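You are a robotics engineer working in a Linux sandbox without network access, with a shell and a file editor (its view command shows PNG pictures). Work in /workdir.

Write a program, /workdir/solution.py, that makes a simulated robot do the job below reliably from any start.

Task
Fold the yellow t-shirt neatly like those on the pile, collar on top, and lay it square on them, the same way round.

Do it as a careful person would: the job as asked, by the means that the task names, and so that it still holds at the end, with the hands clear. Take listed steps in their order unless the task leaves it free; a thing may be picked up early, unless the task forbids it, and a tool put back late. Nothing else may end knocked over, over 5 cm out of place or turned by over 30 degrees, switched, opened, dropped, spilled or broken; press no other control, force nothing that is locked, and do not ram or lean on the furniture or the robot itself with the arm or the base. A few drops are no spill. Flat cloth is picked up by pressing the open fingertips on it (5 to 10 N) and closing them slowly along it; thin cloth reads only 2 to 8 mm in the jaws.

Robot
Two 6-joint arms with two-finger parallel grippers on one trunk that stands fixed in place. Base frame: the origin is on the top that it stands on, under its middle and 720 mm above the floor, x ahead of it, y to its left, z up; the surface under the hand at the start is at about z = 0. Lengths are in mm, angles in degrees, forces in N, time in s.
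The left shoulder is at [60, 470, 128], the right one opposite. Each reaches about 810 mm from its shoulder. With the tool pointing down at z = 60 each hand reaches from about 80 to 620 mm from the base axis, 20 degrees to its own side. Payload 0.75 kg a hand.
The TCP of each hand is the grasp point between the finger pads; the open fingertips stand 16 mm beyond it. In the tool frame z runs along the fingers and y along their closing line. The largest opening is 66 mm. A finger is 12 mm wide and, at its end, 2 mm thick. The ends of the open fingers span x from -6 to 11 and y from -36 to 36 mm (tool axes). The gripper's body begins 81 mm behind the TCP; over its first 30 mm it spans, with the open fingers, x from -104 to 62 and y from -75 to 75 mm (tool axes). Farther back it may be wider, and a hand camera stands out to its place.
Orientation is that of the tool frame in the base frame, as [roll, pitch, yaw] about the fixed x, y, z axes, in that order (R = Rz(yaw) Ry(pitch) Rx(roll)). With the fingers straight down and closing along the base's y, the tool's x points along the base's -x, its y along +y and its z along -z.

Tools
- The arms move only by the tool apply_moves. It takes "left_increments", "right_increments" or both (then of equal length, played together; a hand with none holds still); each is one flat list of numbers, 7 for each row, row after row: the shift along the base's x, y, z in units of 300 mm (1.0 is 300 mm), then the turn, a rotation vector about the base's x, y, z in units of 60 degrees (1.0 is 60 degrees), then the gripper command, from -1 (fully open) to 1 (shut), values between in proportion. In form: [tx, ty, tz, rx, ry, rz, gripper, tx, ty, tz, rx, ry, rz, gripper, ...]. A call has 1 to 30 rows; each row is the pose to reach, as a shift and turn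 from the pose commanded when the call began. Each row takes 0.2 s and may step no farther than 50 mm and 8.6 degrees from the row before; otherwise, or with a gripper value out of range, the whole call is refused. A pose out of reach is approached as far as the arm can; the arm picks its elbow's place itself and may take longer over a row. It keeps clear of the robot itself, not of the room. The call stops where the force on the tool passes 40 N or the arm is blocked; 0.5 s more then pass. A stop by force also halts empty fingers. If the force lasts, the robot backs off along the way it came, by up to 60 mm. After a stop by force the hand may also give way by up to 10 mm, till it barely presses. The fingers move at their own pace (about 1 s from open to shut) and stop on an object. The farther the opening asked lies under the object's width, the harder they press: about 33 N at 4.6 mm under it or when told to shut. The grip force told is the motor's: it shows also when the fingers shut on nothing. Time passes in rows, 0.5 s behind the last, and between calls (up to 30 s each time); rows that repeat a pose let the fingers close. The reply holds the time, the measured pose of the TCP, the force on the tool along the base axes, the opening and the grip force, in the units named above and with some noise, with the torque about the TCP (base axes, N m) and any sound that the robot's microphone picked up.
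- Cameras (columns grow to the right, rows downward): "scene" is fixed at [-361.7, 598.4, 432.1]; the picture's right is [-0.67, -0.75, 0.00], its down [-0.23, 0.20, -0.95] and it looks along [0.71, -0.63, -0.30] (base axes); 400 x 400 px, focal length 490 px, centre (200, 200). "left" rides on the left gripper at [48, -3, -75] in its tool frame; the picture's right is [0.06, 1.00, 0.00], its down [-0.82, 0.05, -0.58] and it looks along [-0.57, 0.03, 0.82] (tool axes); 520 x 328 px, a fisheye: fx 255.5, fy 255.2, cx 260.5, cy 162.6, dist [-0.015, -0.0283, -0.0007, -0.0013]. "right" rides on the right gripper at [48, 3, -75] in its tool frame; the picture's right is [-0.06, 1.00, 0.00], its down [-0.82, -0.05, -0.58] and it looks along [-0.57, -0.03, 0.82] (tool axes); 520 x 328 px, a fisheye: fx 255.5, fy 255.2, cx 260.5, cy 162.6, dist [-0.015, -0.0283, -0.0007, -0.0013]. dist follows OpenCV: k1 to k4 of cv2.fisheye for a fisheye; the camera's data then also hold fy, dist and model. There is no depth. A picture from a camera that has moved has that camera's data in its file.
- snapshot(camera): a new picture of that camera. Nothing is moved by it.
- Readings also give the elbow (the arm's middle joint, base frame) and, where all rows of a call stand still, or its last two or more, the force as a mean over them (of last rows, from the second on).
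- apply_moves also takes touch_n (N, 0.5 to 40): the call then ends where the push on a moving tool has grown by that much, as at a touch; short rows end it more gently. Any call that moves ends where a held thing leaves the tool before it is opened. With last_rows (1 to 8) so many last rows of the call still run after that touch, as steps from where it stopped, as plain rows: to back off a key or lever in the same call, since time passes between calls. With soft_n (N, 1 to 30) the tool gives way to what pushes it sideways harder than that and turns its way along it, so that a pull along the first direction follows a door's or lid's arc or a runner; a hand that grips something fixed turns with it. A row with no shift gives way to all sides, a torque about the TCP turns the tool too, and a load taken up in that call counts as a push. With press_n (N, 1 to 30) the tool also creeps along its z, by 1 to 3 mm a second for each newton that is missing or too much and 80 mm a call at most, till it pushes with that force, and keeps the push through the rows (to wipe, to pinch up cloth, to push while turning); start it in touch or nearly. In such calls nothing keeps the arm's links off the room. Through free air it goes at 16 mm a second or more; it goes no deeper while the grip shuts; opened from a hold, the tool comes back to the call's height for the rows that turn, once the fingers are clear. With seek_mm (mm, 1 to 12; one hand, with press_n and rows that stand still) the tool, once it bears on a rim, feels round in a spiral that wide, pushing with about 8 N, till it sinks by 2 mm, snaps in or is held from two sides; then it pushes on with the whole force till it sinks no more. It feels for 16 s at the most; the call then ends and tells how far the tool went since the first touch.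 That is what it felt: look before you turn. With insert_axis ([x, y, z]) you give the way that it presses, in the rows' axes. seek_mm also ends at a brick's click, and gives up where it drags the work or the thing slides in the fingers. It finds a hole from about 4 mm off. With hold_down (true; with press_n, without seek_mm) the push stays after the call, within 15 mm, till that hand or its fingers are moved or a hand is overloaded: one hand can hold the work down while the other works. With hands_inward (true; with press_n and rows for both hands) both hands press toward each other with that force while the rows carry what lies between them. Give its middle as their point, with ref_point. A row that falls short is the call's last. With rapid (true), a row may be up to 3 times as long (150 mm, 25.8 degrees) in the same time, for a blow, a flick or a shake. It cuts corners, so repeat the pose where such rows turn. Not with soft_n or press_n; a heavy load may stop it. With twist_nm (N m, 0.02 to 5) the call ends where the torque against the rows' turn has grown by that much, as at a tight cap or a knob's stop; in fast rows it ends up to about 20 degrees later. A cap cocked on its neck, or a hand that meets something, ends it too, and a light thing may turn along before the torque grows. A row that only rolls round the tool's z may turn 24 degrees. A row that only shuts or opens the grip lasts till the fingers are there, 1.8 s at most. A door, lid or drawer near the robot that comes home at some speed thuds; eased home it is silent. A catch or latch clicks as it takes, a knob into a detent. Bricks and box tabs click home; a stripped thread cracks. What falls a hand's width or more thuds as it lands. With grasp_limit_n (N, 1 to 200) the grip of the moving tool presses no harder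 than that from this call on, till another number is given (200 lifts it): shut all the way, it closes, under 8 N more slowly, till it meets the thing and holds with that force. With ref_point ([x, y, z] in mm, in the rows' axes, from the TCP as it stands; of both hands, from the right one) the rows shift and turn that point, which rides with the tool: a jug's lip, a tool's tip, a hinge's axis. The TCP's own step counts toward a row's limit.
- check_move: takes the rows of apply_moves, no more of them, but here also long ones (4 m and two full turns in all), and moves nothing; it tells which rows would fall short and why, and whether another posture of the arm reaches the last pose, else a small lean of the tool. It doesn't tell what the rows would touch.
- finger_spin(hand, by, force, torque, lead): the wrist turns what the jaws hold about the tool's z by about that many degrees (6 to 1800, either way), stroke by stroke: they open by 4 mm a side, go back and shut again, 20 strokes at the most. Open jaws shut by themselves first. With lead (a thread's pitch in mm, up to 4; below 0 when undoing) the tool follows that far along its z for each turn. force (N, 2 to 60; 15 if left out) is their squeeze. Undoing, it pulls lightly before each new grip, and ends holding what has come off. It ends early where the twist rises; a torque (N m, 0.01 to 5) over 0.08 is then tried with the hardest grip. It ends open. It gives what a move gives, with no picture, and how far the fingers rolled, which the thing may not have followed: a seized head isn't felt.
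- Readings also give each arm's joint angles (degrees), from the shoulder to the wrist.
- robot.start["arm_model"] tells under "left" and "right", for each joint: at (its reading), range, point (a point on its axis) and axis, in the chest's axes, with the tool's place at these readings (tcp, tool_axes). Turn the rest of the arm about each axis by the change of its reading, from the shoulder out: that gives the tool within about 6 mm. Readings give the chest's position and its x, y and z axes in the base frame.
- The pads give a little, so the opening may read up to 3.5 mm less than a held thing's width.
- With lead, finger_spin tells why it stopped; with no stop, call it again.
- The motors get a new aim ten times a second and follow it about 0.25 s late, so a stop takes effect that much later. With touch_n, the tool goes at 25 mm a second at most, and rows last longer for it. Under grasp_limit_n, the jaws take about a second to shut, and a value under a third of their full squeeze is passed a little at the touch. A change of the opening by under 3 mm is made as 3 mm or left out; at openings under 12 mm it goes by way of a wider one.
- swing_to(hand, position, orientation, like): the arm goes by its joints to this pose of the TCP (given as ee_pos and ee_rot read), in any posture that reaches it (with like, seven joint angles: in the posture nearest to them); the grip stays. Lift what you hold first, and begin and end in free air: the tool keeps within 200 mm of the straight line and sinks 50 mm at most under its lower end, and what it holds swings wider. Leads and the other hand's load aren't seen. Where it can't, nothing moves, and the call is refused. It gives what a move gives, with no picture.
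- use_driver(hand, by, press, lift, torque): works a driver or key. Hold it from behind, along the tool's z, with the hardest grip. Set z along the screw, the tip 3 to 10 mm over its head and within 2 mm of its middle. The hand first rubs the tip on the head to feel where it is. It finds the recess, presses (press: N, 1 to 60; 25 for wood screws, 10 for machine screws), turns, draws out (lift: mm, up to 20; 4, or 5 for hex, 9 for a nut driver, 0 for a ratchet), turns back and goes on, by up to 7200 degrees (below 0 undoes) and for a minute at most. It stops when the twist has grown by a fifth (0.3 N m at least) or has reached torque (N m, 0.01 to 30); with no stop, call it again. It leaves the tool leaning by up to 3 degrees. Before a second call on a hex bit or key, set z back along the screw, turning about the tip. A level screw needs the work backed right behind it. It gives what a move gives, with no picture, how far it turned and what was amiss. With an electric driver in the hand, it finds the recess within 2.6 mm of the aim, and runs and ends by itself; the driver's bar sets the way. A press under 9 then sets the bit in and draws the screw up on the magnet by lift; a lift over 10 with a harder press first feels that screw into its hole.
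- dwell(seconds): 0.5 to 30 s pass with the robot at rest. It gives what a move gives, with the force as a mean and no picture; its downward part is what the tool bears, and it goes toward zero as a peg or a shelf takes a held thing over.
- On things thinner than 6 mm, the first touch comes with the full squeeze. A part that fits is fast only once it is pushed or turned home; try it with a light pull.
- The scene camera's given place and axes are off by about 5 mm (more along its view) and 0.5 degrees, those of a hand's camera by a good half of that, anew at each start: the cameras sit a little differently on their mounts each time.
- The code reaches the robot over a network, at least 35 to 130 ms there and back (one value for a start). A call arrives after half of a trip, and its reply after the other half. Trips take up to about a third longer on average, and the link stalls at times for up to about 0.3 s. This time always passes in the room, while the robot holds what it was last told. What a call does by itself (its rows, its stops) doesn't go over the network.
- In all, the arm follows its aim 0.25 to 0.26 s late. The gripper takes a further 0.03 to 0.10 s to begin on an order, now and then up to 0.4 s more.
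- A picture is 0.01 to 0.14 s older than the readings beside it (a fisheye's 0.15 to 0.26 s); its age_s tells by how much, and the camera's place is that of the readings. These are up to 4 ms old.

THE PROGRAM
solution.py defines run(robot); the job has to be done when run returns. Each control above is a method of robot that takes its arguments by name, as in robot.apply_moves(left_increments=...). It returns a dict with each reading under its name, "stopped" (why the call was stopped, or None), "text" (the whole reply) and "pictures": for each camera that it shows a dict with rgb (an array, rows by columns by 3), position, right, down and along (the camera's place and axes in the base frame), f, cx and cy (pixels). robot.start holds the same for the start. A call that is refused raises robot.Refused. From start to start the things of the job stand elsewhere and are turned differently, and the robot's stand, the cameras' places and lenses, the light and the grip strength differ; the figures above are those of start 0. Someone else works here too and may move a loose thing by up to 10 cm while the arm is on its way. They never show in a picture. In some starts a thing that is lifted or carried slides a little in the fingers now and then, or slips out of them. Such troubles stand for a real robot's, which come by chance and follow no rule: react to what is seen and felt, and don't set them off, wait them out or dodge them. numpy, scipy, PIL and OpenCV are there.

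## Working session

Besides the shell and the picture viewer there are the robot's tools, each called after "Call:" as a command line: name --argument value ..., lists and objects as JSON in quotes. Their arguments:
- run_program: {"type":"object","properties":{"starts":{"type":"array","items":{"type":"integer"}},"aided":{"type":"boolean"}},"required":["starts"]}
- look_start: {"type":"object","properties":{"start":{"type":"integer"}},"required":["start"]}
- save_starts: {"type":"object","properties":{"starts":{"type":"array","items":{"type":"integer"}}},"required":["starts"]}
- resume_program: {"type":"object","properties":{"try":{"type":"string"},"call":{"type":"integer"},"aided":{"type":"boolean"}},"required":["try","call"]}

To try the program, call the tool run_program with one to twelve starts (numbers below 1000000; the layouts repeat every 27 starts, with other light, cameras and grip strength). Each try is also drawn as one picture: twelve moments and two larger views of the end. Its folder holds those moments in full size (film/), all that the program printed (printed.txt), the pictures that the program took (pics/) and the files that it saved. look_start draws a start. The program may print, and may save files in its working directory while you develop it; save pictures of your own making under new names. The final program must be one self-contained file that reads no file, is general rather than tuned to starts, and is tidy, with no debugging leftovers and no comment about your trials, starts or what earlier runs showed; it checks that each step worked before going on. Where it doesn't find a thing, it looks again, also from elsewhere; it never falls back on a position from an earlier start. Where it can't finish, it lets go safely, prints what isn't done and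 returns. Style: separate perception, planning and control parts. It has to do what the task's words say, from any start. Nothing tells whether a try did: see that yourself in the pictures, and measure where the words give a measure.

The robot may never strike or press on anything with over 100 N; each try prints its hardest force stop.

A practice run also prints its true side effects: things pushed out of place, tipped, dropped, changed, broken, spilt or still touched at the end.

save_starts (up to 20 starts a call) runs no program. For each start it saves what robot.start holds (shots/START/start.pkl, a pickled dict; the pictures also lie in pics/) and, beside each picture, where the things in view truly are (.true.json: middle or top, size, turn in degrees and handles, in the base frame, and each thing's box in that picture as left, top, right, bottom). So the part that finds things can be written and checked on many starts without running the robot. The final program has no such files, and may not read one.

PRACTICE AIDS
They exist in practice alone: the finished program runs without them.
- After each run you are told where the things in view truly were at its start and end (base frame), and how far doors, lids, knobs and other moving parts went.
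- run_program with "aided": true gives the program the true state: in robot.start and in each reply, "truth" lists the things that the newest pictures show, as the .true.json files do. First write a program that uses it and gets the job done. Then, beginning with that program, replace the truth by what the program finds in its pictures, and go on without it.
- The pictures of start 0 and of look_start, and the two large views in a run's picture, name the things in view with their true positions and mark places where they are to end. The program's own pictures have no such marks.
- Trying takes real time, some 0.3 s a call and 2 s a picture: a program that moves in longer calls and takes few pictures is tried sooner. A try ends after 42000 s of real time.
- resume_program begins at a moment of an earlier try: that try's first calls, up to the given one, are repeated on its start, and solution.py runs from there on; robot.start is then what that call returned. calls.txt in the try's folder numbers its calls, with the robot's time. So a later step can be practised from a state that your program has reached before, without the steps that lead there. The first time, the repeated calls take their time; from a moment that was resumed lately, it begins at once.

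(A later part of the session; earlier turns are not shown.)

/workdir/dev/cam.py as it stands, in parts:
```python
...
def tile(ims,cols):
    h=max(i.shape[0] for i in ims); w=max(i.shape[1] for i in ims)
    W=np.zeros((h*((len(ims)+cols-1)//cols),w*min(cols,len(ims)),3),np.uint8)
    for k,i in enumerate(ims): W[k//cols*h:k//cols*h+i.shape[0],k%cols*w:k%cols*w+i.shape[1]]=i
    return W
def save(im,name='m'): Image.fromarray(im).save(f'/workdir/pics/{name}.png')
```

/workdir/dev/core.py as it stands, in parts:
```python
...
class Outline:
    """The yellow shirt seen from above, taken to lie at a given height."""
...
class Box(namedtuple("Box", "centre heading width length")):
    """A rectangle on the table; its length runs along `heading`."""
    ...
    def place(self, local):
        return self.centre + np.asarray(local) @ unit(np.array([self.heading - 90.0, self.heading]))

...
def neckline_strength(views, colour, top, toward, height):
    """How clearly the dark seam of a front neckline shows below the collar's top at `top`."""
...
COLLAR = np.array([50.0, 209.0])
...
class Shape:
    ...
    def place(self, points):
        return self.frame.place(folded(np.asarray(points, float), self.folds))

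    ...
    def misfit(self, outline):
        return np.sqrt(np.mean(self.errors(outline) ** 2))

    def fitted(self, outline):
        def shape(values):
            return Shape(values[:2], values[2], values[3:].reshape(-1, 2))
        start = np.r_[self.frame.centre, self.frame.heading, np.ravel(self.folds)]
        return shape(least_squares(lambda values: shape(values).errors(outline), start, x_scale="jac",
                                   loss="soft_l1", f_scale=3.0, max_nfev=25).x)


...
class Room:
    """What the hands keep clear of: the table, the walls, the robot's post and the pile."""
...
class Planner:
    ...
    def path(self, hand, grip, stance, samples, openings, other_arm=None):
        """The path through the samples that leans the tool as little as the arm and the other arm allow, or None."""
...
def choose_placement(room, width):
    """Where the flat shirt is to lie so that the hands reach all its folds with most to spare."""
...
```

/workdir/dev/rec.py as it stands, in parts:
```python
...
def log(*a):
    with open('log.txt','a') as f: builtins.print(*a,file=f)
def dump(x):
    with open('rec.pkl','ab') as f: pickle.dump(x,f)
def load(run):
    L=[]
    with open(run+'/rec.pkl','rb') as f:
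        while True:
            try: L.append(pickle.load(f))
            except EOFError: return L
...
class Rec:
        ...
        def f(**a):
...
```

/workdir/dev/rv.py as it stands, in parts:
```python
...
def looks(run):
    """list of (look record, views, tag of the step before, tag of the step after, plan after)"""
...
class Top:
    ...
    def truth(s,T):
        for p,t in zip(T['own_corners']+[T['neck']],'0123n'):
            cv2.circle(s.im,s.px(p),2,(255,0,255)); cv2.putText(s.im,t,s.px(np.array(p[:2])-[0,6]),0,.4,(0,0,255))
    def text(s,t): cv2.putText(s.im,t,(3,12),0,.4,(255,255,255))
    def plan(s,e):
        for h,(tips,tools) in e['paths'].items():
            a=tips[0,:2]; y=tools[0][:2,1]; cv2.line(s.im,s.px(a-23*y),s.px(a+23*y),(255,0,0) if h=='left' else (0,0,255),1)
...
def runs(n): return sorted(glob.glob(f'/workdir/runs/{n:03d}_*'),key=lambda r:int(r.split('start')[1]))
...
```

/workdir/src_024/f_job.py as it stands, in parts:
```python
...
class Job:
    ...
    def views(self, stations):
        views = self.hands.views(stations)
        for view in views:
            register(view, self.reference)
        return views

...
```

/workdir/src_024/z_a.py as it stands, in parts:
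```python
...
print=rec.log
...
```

```bash
cd /workdir && python3 /tmp/m3.py 021_start10 022_start22 | cut -c1-150 | tail -40; ls runs/021_start10/film runs/022_start22/film | tr '\n' ' '
```

```text
021_start10 half length 216 tips [array([ 67., 173.,  67., 183.,  65., -51.]), array([-57., 171., -67., 179., -68., -51.])]
   10 h[   3 -195   10] h[ -26 -199   16] s[ 33 141  31] s[-61 142  21] n[-10 220   2]
   16 h[   3 -195   10] h[ -26 -199   16] s[ 33 141  31] s[-63 145  15] n[ -8 219   4]
   17 h[   5 -191   10] h[ -21 -195   17] s[ 34 147  30] s[-65 152  13] n[ -3 200  15]
   25 h[ 17 -74  11] h[-10 -80  16] s[ 16 146 150] s[-64 173 165] n[-13 197 216]
   29 h[ 19 -86   7] h[ -3 -91  17] s[-29  28   8] s[-54  -8  17] n[ -9 -37  28]
   33 h[ 18 -96   7] h[  -5 -100   17] s[-22  23   8] s[-50 -11  20] n[ -6 -75  22]
022_start22 half length 216 tips [array([ 51., 182.,  51., 192.,  63., -49.]), array([-53., 181., -63., 188., -51., -54.])]
   10 h[   2 -188    8] h[ -30 -197   18] s[ 49 128  25] s[-46 147  13] n[ -9 209   2]
   17 h[  -2 -177    8] h[ -34 -188   18] s[ 49 137  24] s[-45 153   9] n[ -5 212  10]
   25 h[ -1 -64   8] h[-32 -76  18] s[ 22 144 153] s[-65 192 149] n[-31 198 203]
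   29 h[  5 -79   8] h[-23 -97  18] s[-6 61 33] s[-57 -23  25] n[-10 -51  26]
   33 h[  8 -75   8] h[-13 -99  18] s[-7 68 33] s[-57 -16  32] n[ -5 -47  29]
runs/021_start10/film: 00_0s.png 01_26s.png 02_64s.png 03_90s.png 04_120s.png 05_154s.png 06_210s.png 07_262s.png 08_272s.png 09_308s.png 10_319s.png 11_348s.png  runs/022_start22/film: 00_0s.png 01_25s.png 02_58s.png 03_95s.png 04_122s.png 05_153s.png 06_192s.png 07_243s.png 08_290s.png 09_330s.png 10_338s.png 11_370s.png 
```

View /workdir/pics/a.png

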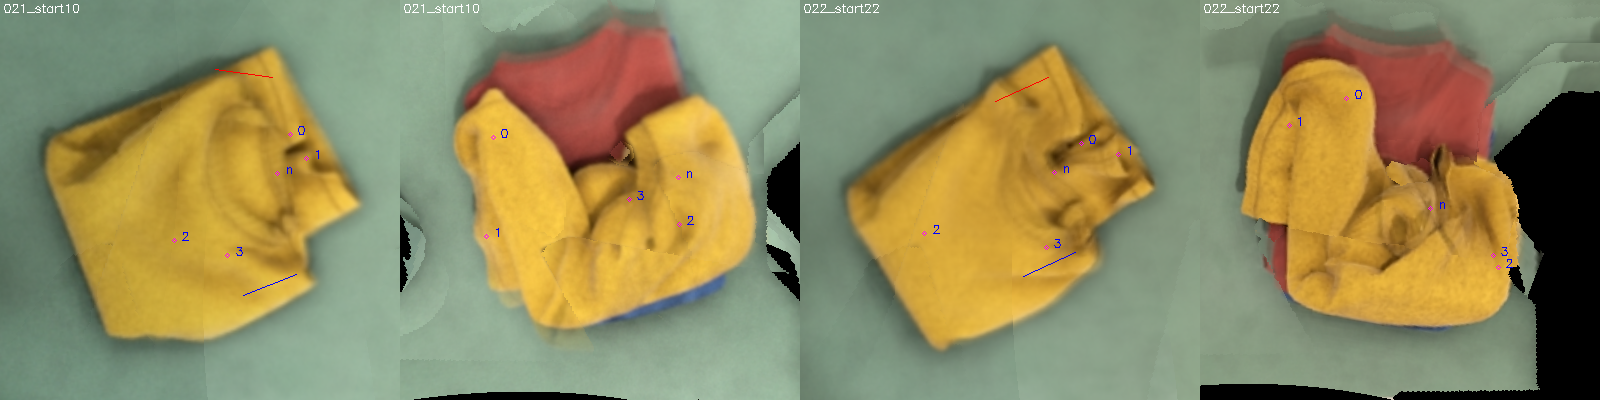

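```bash
cd /workdir && grep -l "half ('hem'" runs/020_*/log.txt | tr '\n' ' '; sed -n '/def fold_half/,/def lay_on_pile/p' src_020/f_job.py; cat > /tmp/z3.py <<'E'
import sys; sys.path.insert(0,'/workdir/dev')
from rv import *
ims=[]
for r in runs(20):
    if "half ('hem'" not in open(r+'/log.txt').read(): continue
    K=looks(r); i=[i for i,k in enumerate(K) if k['before']=='fold_half'][0]
    for k,half in((K[i-1],240),(K[i],170)):
        c=k['points'].mean(0); t=Top(views(k),k['height'],x=(c[0]-half,c[0]+half),y=(c[1]-half,c[1]+half),res=half/170,power=3); t.im=t.im[:340,:340].copy(); t.truth(k['truth']); t.text(r[-7:])
        for e in k['plans']: t.plan(e)
        ims.append(t.im)
save(tile(ims,4),'a')
E
python3 /tmp/z3.py; cat src/a_geometry.py | sed -n '1,178p' | grep -n "def \|class \|^[A-Z_, ]* =" 
```

```text
runs/020_start0/log.txt runs/020_start10/log.txt runs/020_start2/log.txt runs/020_start4/log.txt     def fold_half(self, outline, strip):
        """Fold the strip in half."""
        if self.HALF == "collar":
            fold, over = (90.0, strip.length / 2 - self.room.pile.length - 13.0), strip.heading + 180.0
            options = [{hand: outline.edge_grip(outline.outermost(strip.heading - 45.0 * SIDE[hand]), over, over, 1.0)
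                        for hand in HANDS}]
        else:
            fold, over = (-90.0, self.room.pile.length - strip.length / 2), strip.heading
            options = [{"right": outline.edge_grip(Corner(strip.place([0.0, -strip.length / 2]), over), over, over)}]
        self.attempt(outline, ((grips, {hand: folding(grip, strip, fold, 12.0, self.COMB)
                                        for hand, grip in grips.items()}) for grips in options))
        self.box = strip._replace(heading=over)

    def lay_on_pile(self, outline, packet):
18:class Setback(Exception):
22:class Unreachable(Setback):
30:HANDS = ("left", "right")
31:SIDE = {"left": 1, "right": -1}
32:SHOULDER = {hand: np.array([60.0, 470.0 * SIDE[hand], 128.0]) for hand in HANDS}
33:UPPER_ARM = np.array([59.5, 0.0, 300.0])
34:FOREARM = 300.0
35:WRIST_TO_TIP = 215.7
36:TCP_TO_TIP = 16.0
37:FULL_OPENING = 66.0
38:JOINT_LOW = np.array([-170.0, -100.0, 28.0, -160.0, 12.0, -172.0])
39:JOINT_HIGH = np.array([170.0, 68.0, 172.0, 160.0, 123.0, 172.0])
40:UP = np.array([0.0, 0.0, 1.0])
45:def unit(angle):
50:def heading(vector):
55:def length(vector):
59:def wrap(angle):
63:def at_height(xy, z):
68:def rotation(vector):
74:def rotation_between(start, end):
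80:def rot_y(angle):
84:def rot_z(angle):
88:def tool_axes(yaw, lean):
93:def outward(hand, points):
98:def resample(corners, spacing):
106:def forward(hand, joints):
118:def inverse(hand, tip, tool):
134:def joint_margin(joints):
138:def leading(hand, joints):
151:class Arm:
155:    SPREAD = np.array([1, 1, 1, 3, 3, 3, 3, 3, 3, 0.3, 0.3, 0.3, 3, 3, 3], float)
156:    WRIST_DROOP = 0.5
158:    def __init__(self, hand):
162:    def droop(self, joints):
170:    def links(self, joints, errors=None):
175:    def joints(self, tip, tool):
```

View /workdir/pics/a.png

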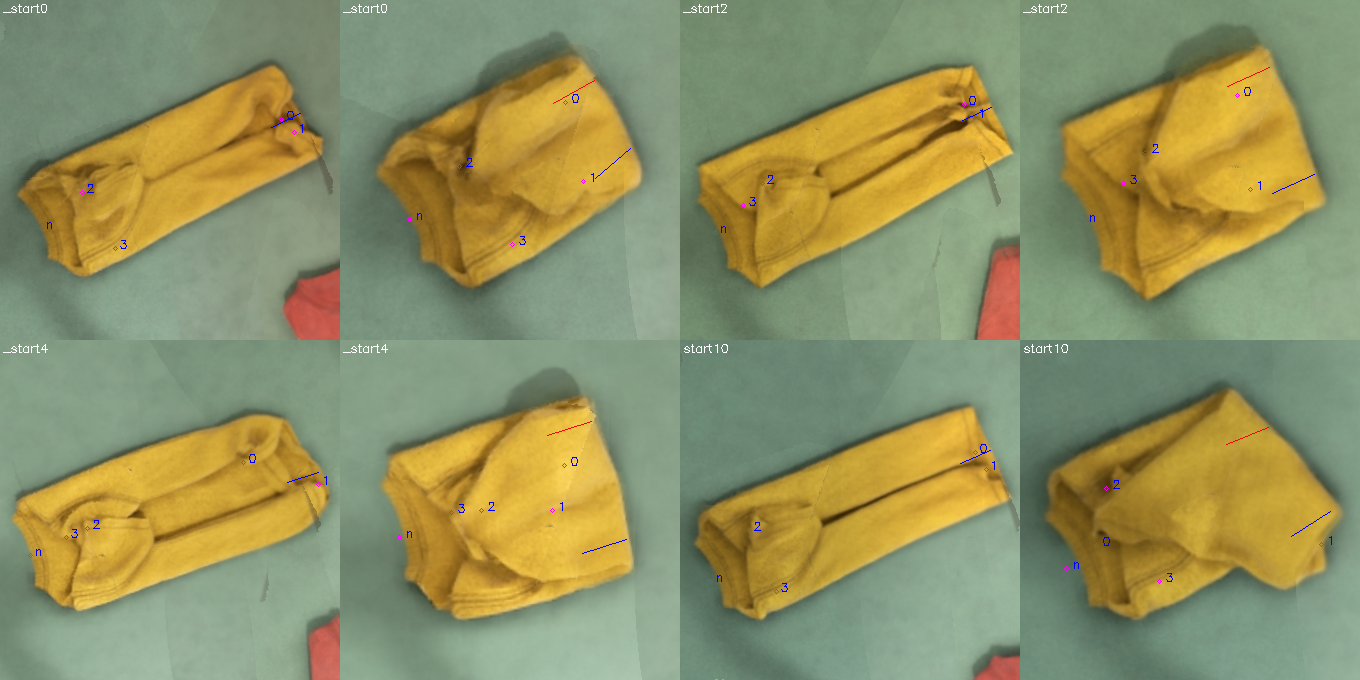

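```bash
cd /workdir && cat /tmp/t7.py; cat dev/rec.py; sed -n '86,96p;134,178p' src/a_geometry.py; cat dev/ed.py
```

```text
import sys; sys.path.insert(0,'/workdir/dev')
from sim import *
class O(Outline):
    def __init__(s,mask): s.mask=mask; s.field=CELL*signed_distance(mask); s.points=resample(border(mask),4.)
def show(hands,plan):
    d=''
    for h,p in plan.paths.items():
        ln=np.degrees(np.arccos(np.clip(-p.tools[:,2,2],-1,1))); sk=wrap(2*(heading(p.tools[0][:,1])-plan.grips[h].closing))/2
        d+=f' {h[0]} {plan.grips[h].point.round()} skew {sk:.0f} cam {heading(p.tools[0][:,0]):.0f} lean {ln[0]:.0f}/{ln[plan.rests[1]]:.0f}/{ln[plan.rests[-2]]:.0f}'
    return d
for i in map(int,sys.argv[1:]):
    R=Sim(i); job=Job(R); job.room.pile,job.room.pile_top,job.room.walls=R.pile,R.top,R.walls; f=choose_placement(job.room,180.).frame
    job.hands.carry=lambda plan,o:print('   ',show(job.hands,plan),f'{time.time()-t:.0f}s')
    print(i,np.r_[R.pile.centre,R.pile.heading],f.centre,f.heading)
    c=f.place([0,-10]); folds=[(-2.,87.),(182.,87.)]
    try:
        t=time.time(); o=O(Shape(c,f.heading-2,folds).distance(GRID,SHIRT)<0); job.fold_half(o,o.long_box(f.heading))
        t=time.time(); o=O(Shape(f.place([0,95]),f.heading-2,folds+[(90.,-12.)]).distance(GRID,SHIRT)<0); job.lay_on_pile(o,Box.around(o.points,job.box.heading))
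    except Unreachable: print('    unreachable')
"""practice-only recorder: wraps the robot, logs calls, pictures and truth"""
import pickle,time,json,builtins,numpy as np
np.set_printoptions(precision=1,suppress=True,linewidth=200)
def log(*a):
    with open('log.txt','a') as f: builtins.print(*a,file=f)
def dump(x):
    with open('rec.pkl','ab') as f: pickle.dump(x,f)
def load(run):
    L=[]
    with open(run+'/rec.pkl','rb') as f:
        while True:
            try: L.append(pickle.load(f))
            except EOFError: return L
def layout(robot):
    p=np.array(robot.start['left_ee_pos']+robot.start['right_ee_pos'])
    P=[pickle.load(open(f'/workdir/shots/{i}/start.pkl','rb')) for i in range(27)]
    return int(np.argmin([np.abs(np.array(s['left_ee_pos']+s['right_ee_pos'])-p).sum() for s in P]))
class Rec:
    def __init__(s,robot):
        s.r=robot; s.start=robot.start; s.Refused=robot.Refused; s.n=0; s.t0=time.time(); s.Y=None; s.tag=''; s.shut=False
    def note(s,name,a,r):
        s.n+=1
        for t in r.get('truth') or []:
            if t['name'][0]=='y': s.Y=t
        dump(dict(kind='call',n=s.n,name=name,args=a,tag=s.tag,reply={k:v for k,v in r.items() if k!='pictures' or name=='snapshot'}))
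    def __getattr__(s,name):
        def f(**a):
            t=time.time(); r=getattr(s.r,name)(**a); s.note(name,a,r)
            if name=='apply_moves':
                H=[h for h in('left','right') if h+'_increments' in a]
                g=[a[h+'_increments'][-1] for h in H]
                if max(g)>-.99 or r['stopped'] or 'reach' in r['text']:
                    log(f"  [{s.n}] t={r['time_s']} real {time.time()-t:.0f}",*[f"{h[0]} {np.array(r[h+'_ee_pos'])} F{np.array(r[h+'_wrist_force'])} w{r[h+'_grip_width']}" for h in H],r['stopped'] or '',*[f'{k}:{v}' for k,v in r.items() if 'reach' in k or 'sound' in k])
                shut=max(g)>.99
                if shut or s.shut:
                    s.snapshot(camera='scene')
                    if s.tag not in('drag','lay_by_ends'):
                        for h in H: s.snapshot(camera=h)
                s.shut=shut
            return r
        return f


def tool_axes(yaw, lean):
    """Fingers down and closing across `yaw`, then tipped along the 2-vector `lean`."""
    return rotation(np.cross(at_height(lean, 0.0), UP)) @ rot_z(yaw) @ rot_y(180.0)


def outward(hand, points):
    """Heading from the hand's shoulder to the points."""
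    return heading(np.asarray(points)[..., :2] - SHOULDER[hand][:2])

def joint_margin(joints):
    return np.minimum(joints - JOINT_LOW, JOINT_HIGH - joints).min(-1)


def leading(hand, joints):
    """Aims that run ahead of a joint path by as much as shoulder and elbow give way, most when they lift."""
    lifting = [np.zeros(2)]
    for step in np.diff(joints[:, 1:3], axis=0):
        lifting.append(np.clip(lifting[-1] - step / 1.6, 0.0, 1.0))
    shoulder, elbow = np.transpose(lifting)
    reach = length((forward(hand, joints).wrist - SHOULDER[hand])[:, :2])
    aims = joints.copy()
    aims[:, 1] -= reach / 500.0 * (0.4 + 1.45 * shoulder)
    aims[:, 2] -= 0.3 + 0.9 * elbow
    return aims


class Arm:
    """Relates an arm's joint readings to where its fingertips and camera truly are."""

    # Joint offsets, shift of the base, turn and shift of the camera on its mount.
    SPREAD = np.array([1, 1, 1, 3, 3, 3, 3, 3, 3, 0.3, 0.3, 0.3, 3, 3, 3], float)
    WRIST_DROOP = 0.5

    def __init__(self, hand):
        self.hand = hand
        self.errors = np.zeros(len(self.SPREAD))

    def droop(self, joints):
        links = forward(self.hand, joints)
        torque = np.cross(UP, links.tool[..., 2]) * self.WRIST_DROOP
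        droop = np.zeros(np.shape(joints))
        droop[..., 3] = (torque * links.roll_axis).sum(-1)
        droop[..., 4] = (torque * links.pitch_axis).sum(-1)
        return droop

    def links(self, joints, errors=None):
        errors = self.errors if errors is None else errors
        links = forward(self.hand, joints + errors[..., :6] + self.droop(joints))
        return links._replace(tip=links.tip + errors[..., 6:9])

    def joints(self, tip, tool):
        joints = inverse(self.hand, tip - self.errors[6:9], tool)
        return joints - self.errors[:6] - self.droop(joints)

def edit(p,pairs):
    p='/workdir/src/'+p; s=open(p).read()
    for a,b in pairs:
        if isinstance(a,tuple):
            i=s.index(a[0]); j=s.index(a[1],i) if a[1] else len(s); s=s[:i]+b+s[j:]
        else:
            assert a in s,a; s=s.replace(a,b)
    open(p,'w').write(s)
```

```bash
cd /workdir && cat > /tmp/lay.py <<'E'
import sys,pickle; sys.path.insert(0,'/workdir/dev')
from rv import *
out={}
for r in sorted(glob.glob('/workdir/runs/0[12]*_start*'),reverse=True):
    s=int(r.split('start')[1])%27
    if s in out or not os.path.exists(r+'/rec.pkl') if 'os' in dir() else s in out: continue
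    try: k=next(e for e in rec.load(r) if e['kind']=='look' and 'walls' in e)
    except Exception: continue
    out[s]=(k['pile'],k['top'],k['walls'],k['errors'],r[-12:])
pickle.dump(out,open('/workdir/dev/layouts.pkl','wb'))
for s in sorted(out):
    p,t,w,_,r=out[s]; room=Room(); room.walls=w; room.pile=Box(*p); room.pile_top=t; f=choose_placement(room,p[2]).frame
    print(s,r,np.round(p[0]),round(p[1]),t,'wall',round(w[1][45]),'place',f.centre,f.heading)
print([s for s in range(27) if s not in out])
E
python3 /tmp/lay.py
```

```text
0 s/020_start0 [ 153. -216.] 28 38.0 wall 722 place [376.  84.] 117.5
1 s/020_start1 [ 116. -201.] 32 38.0 wall 712 place [376.  84.] 117.5
2 s/020_start2 [ 169. -218.] -13 38.0 wall 718 place [384.  76.] 120.0
3 s/020_start3 [ 143. -235.] 17 38.0 wall 725 place [376.  84.] 117.5
4 s/020_start4 [ 138. -236.] 2 38.0 wall 722 place [376.  84.] 117.5
5 s/024_start5 [  53. -175.] -13 38.0 wall 622 place [360.  60.] 110.0
6 s/020_start6 [ 136. -158.] 0 38.0 wall 710 place [376.  84.] 117.5
7 s/024_start7 [ 103. -239.] -3 38.0 wall 725 place [376.  84.] 117.5
8 s/024_start8 [ 148. -245.] 1 38.0 wall 718 place [376.  84.] 117.5
9 s/024_start9 [ 156. -218.] -9 38.0 wall 720 place [384.  84.] 117.5
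10 /021_start10 [  82. -207.] 18 38.0 wall 682 place [376.  84.] 117.5
11 /024_start11 [ 122. -223.] 21 38.0 wall 722 place [376.  84.] 117.5
12 /024_start12 [ 157. -244.] -9 38.0 wall 722 place [384.  84.] 117.5
13 /024_start13 [ 117. -202.] -15 41.0 wall 728 place [376.  84.] 117.5
14 /024_start14 [  -7. -174.] -11 41.0 wall 570 place [296.   4.] 90.0
15 /020_start15 [ 177. -249.] -10 38.0 wall 718 place [384.  68.] 122.5
16 /024_start16 [ 160. -199.] 5 38.0 wall 718 place [376.  84.] 117.5
17 /020_start17 [  62. -221.] -3 38.0 wall 672 place [376.  84.] 117.5
18 /024_start18 [ 138. -214.] 8 38.0 wall 722 place [376.  84.] 117.5
19 /024_start19 [  80. -211.] 3 35.0 wall 715 place [376.  84.] 117.5
20 /024_start20 [ 106. -216.] -16 38.0 wall 715 place [376.  84.] 117.5
21 /020_start21 [  55. -250.] -7 38.0 wall 630 place [360.  60.] 110.0
22 /022_start22 [  73. -259.] -7 41.0 wall 672 place [376.  84.] 117.5
[23, 24, 25, 26]
```

```bash
cd /workdir && cat > /tmp/s1.py <<'E'
import sys; sys.path.insert(0,'/workdir/dev')
from rv import *
ims=[]
for s,lo,hi,cam in eval(sys.argv[2]):
    for e in rec.load(f'/workdir/runs/{int(sys.argv[1]):03d}_start{s}'):
        if e['kind']=='call' and e['name']=='snapshot' and e['args']['camera']==cam and lo<=e['n']<=hi:
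            im=np.array(e['reply']['pictures'][cam]['rgb'])
            im=cv2.resize(im[60:330,60:330],(378,378),interpolation=cv2.INTER_CUBIC) if cam=='scene' else cv2.resize(im[:,96:424],(378,378),interpolation=cv2.INTER_CUBIC)
            cv2.putText(im,f"{s} {e['n']} {cam}",(3,14),0,.5,(255,255,255)); ims.append(im)
save(tile(ims,4),'a')
E
python3 /tmp/s1.py 24 "[(20,274,289,'scene'),(20,274,289,'left'),(20,274,289,'right')]"
```

```text
(no output)
```

View /workdir/pics/a.png

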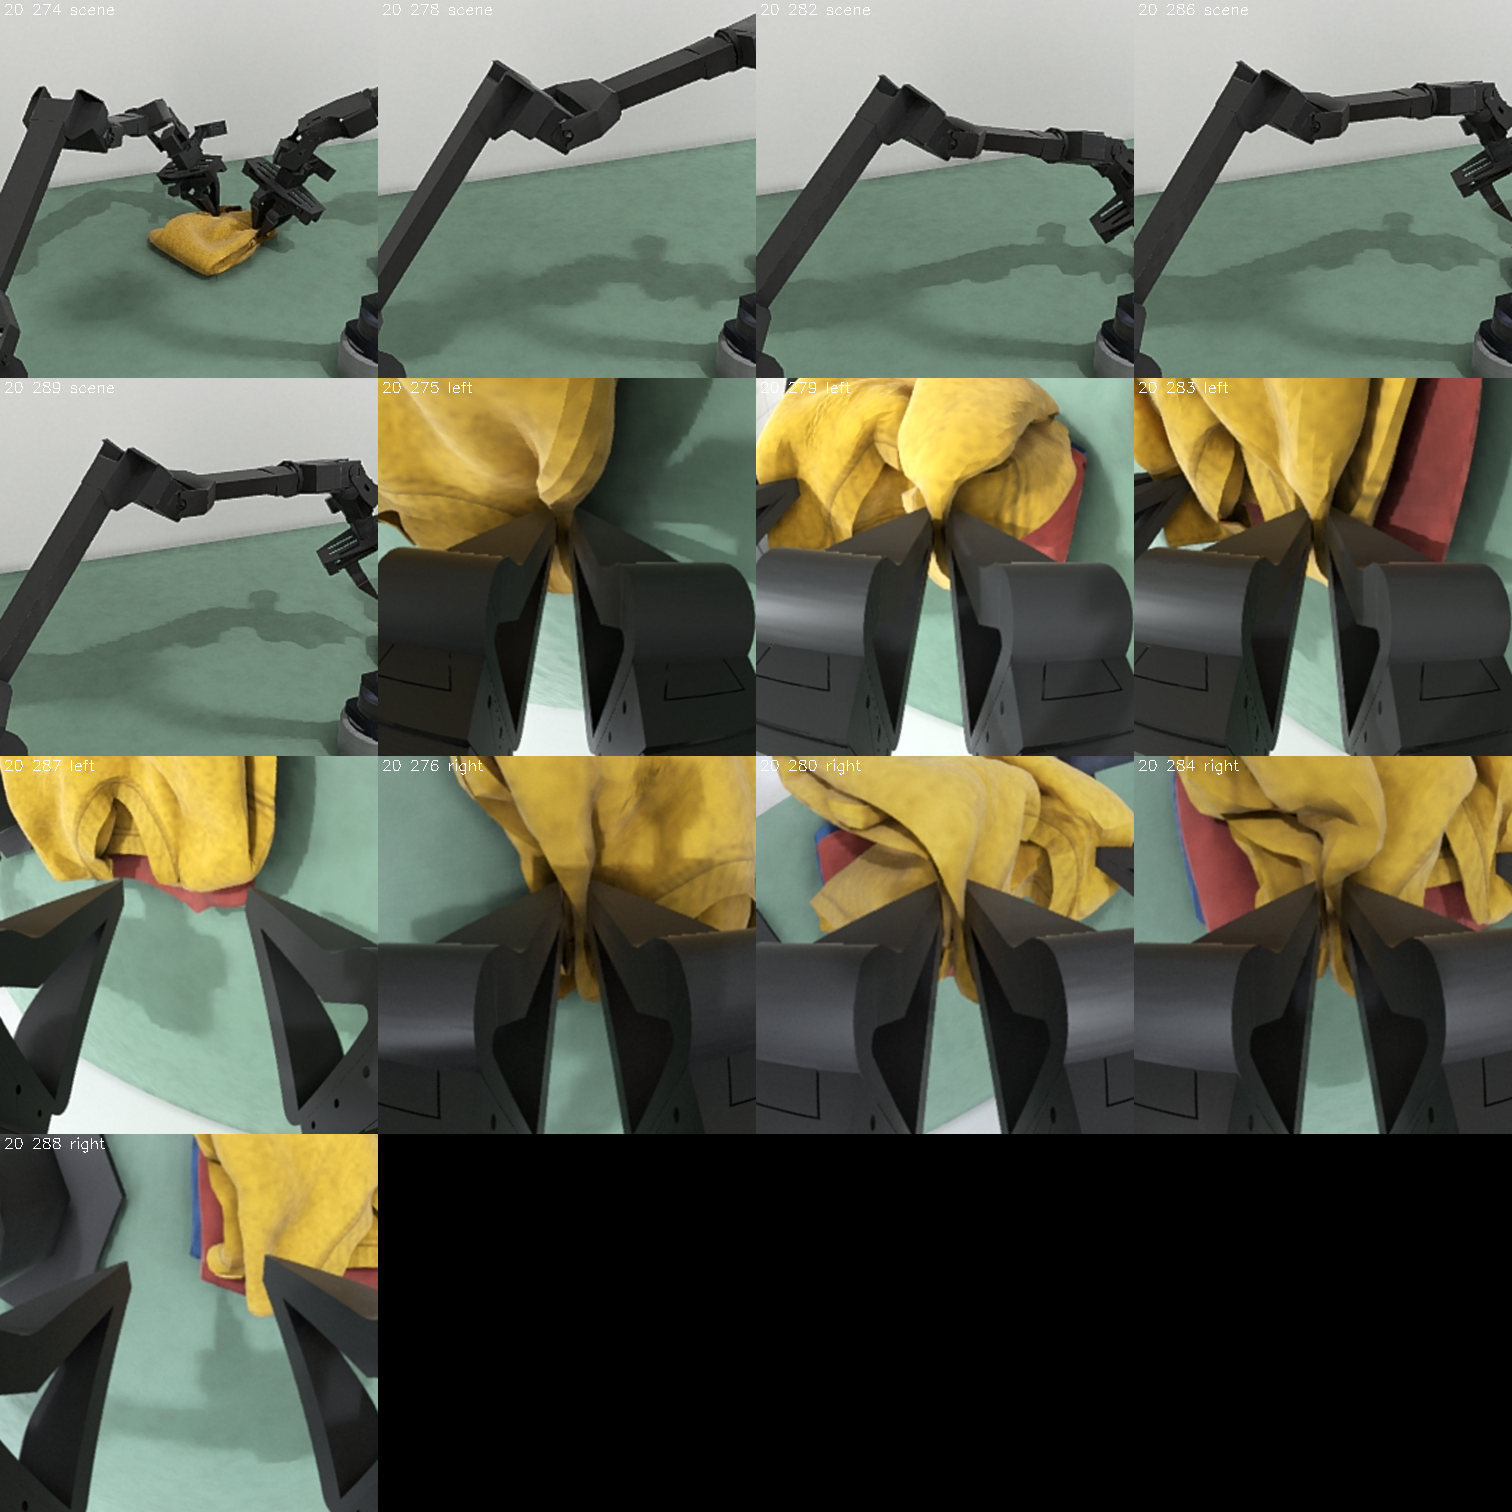

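```bash
cd /workdir && tail -8 runs/024_start13/log.txt | cut -c1-330; echo; grep -n "short\|reach" runs/024_start11/log.txt | cut -c1-400 | head -3; cat > /tmp/s2.py <<'E'
import sys; sys.path.insert(0,'/workdir/dev')
from rv import *
ims=[]
for s,lo,hi in((18,1,7),(14,2,8)):
    for i,k in list(enumerate(looks(f'/workdir/runs/024_start{s}')))[lo:hi]:
        t=Top(views(k),k['height'],res=2.6); t.truth(k['truth']); t.text(f"{s}#{i} {k['before']}")
        for e in k['plans']: t.plan(e)
        ims.append(t.im)
        if k['before']=='lay_by_hem':
            o=Outline(views(k),3.); room=Room(); room.walls=k['walls']; room.pile=Box(*k['pile']); sh=choose_placement(room,180.).fitted(o); f=sh.frame
            print(s,i,'misfit',sh.misfit(o),f.heading,neckline_strength(o.views,'yellow',f.place([0,COLLAR[1]]),f.heading,3.))
save(tile(ims,6),'a')
E
python3 /tmp/s2.py
```

```text
STEP lay_on_pile call 309 real 4237
 packet [ 101.6 -202.6   -8.1  206.   221.7]
  shift [-8.7  5.8]
  shift [-14.   -4.5]
  [314] t=396.1 real 34 l [142.1 -96.6  78.9] F[-1.3  3.5 -1.1] w46.0 r [ 106.4 -299.2   51.2] F[-0.9 -0.3 -0.2] w43.9 stopped in row 4 (right hand): the force on the tool passed its limit at 55 N (the readings are from after the stop); the commanded pose is now the measured one
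SETBACK stopped in row 4 (right hand): the force on the tool passed its limit at 55 N (the readings are from after the stop); the commanded pose is now the measured one
  [315] t=397.8 real 36 l [144.  -97.8 153.5] F[ 0.7 -1.5 -2.6] w46.0 r [ 103.2 -290.6   72.2] F[-1.1  2.9 -0.9] w46.9 
on the pile: [ -7.2 -20.1] [  5.2 206.1 223.4   2.1]

91:  [362] t=429.5 real 74 l [ -11.4 -162.4  185. ] F[ 1.6  7.2 -2.6] w6.7 r [  54.6 -332.8  209.2] F[ 0.7  0.1 -2.6] w4.7  left hand out of reach, approached as far as the arm can:row 10 (row 10: the arm would meet the robot's body; short by 18.0 mm and 0.0 degrees)
92:SETBACK a hand fell short of its path
93:  [366] t=430.5 real 27 l [ -11.3 -162.9  185.7] F[ 0.5 -0.4 -0.4] w6.7 r [  53.7 -333.   209.6] F[ 0.6 -0.9 -2.1] w4.7  left hand out of reach, approached as far as the arm can:row 1 (row 1: the arm would meet the robot's body; short by 32.0 mm and 7.0 degrees)
18 3 misfit 5.319916767489121 116.96123779567216 0.032361111035453034
14 3 misfit 12.134394906919928 90.2602029988689 0.0052649734031293095
```

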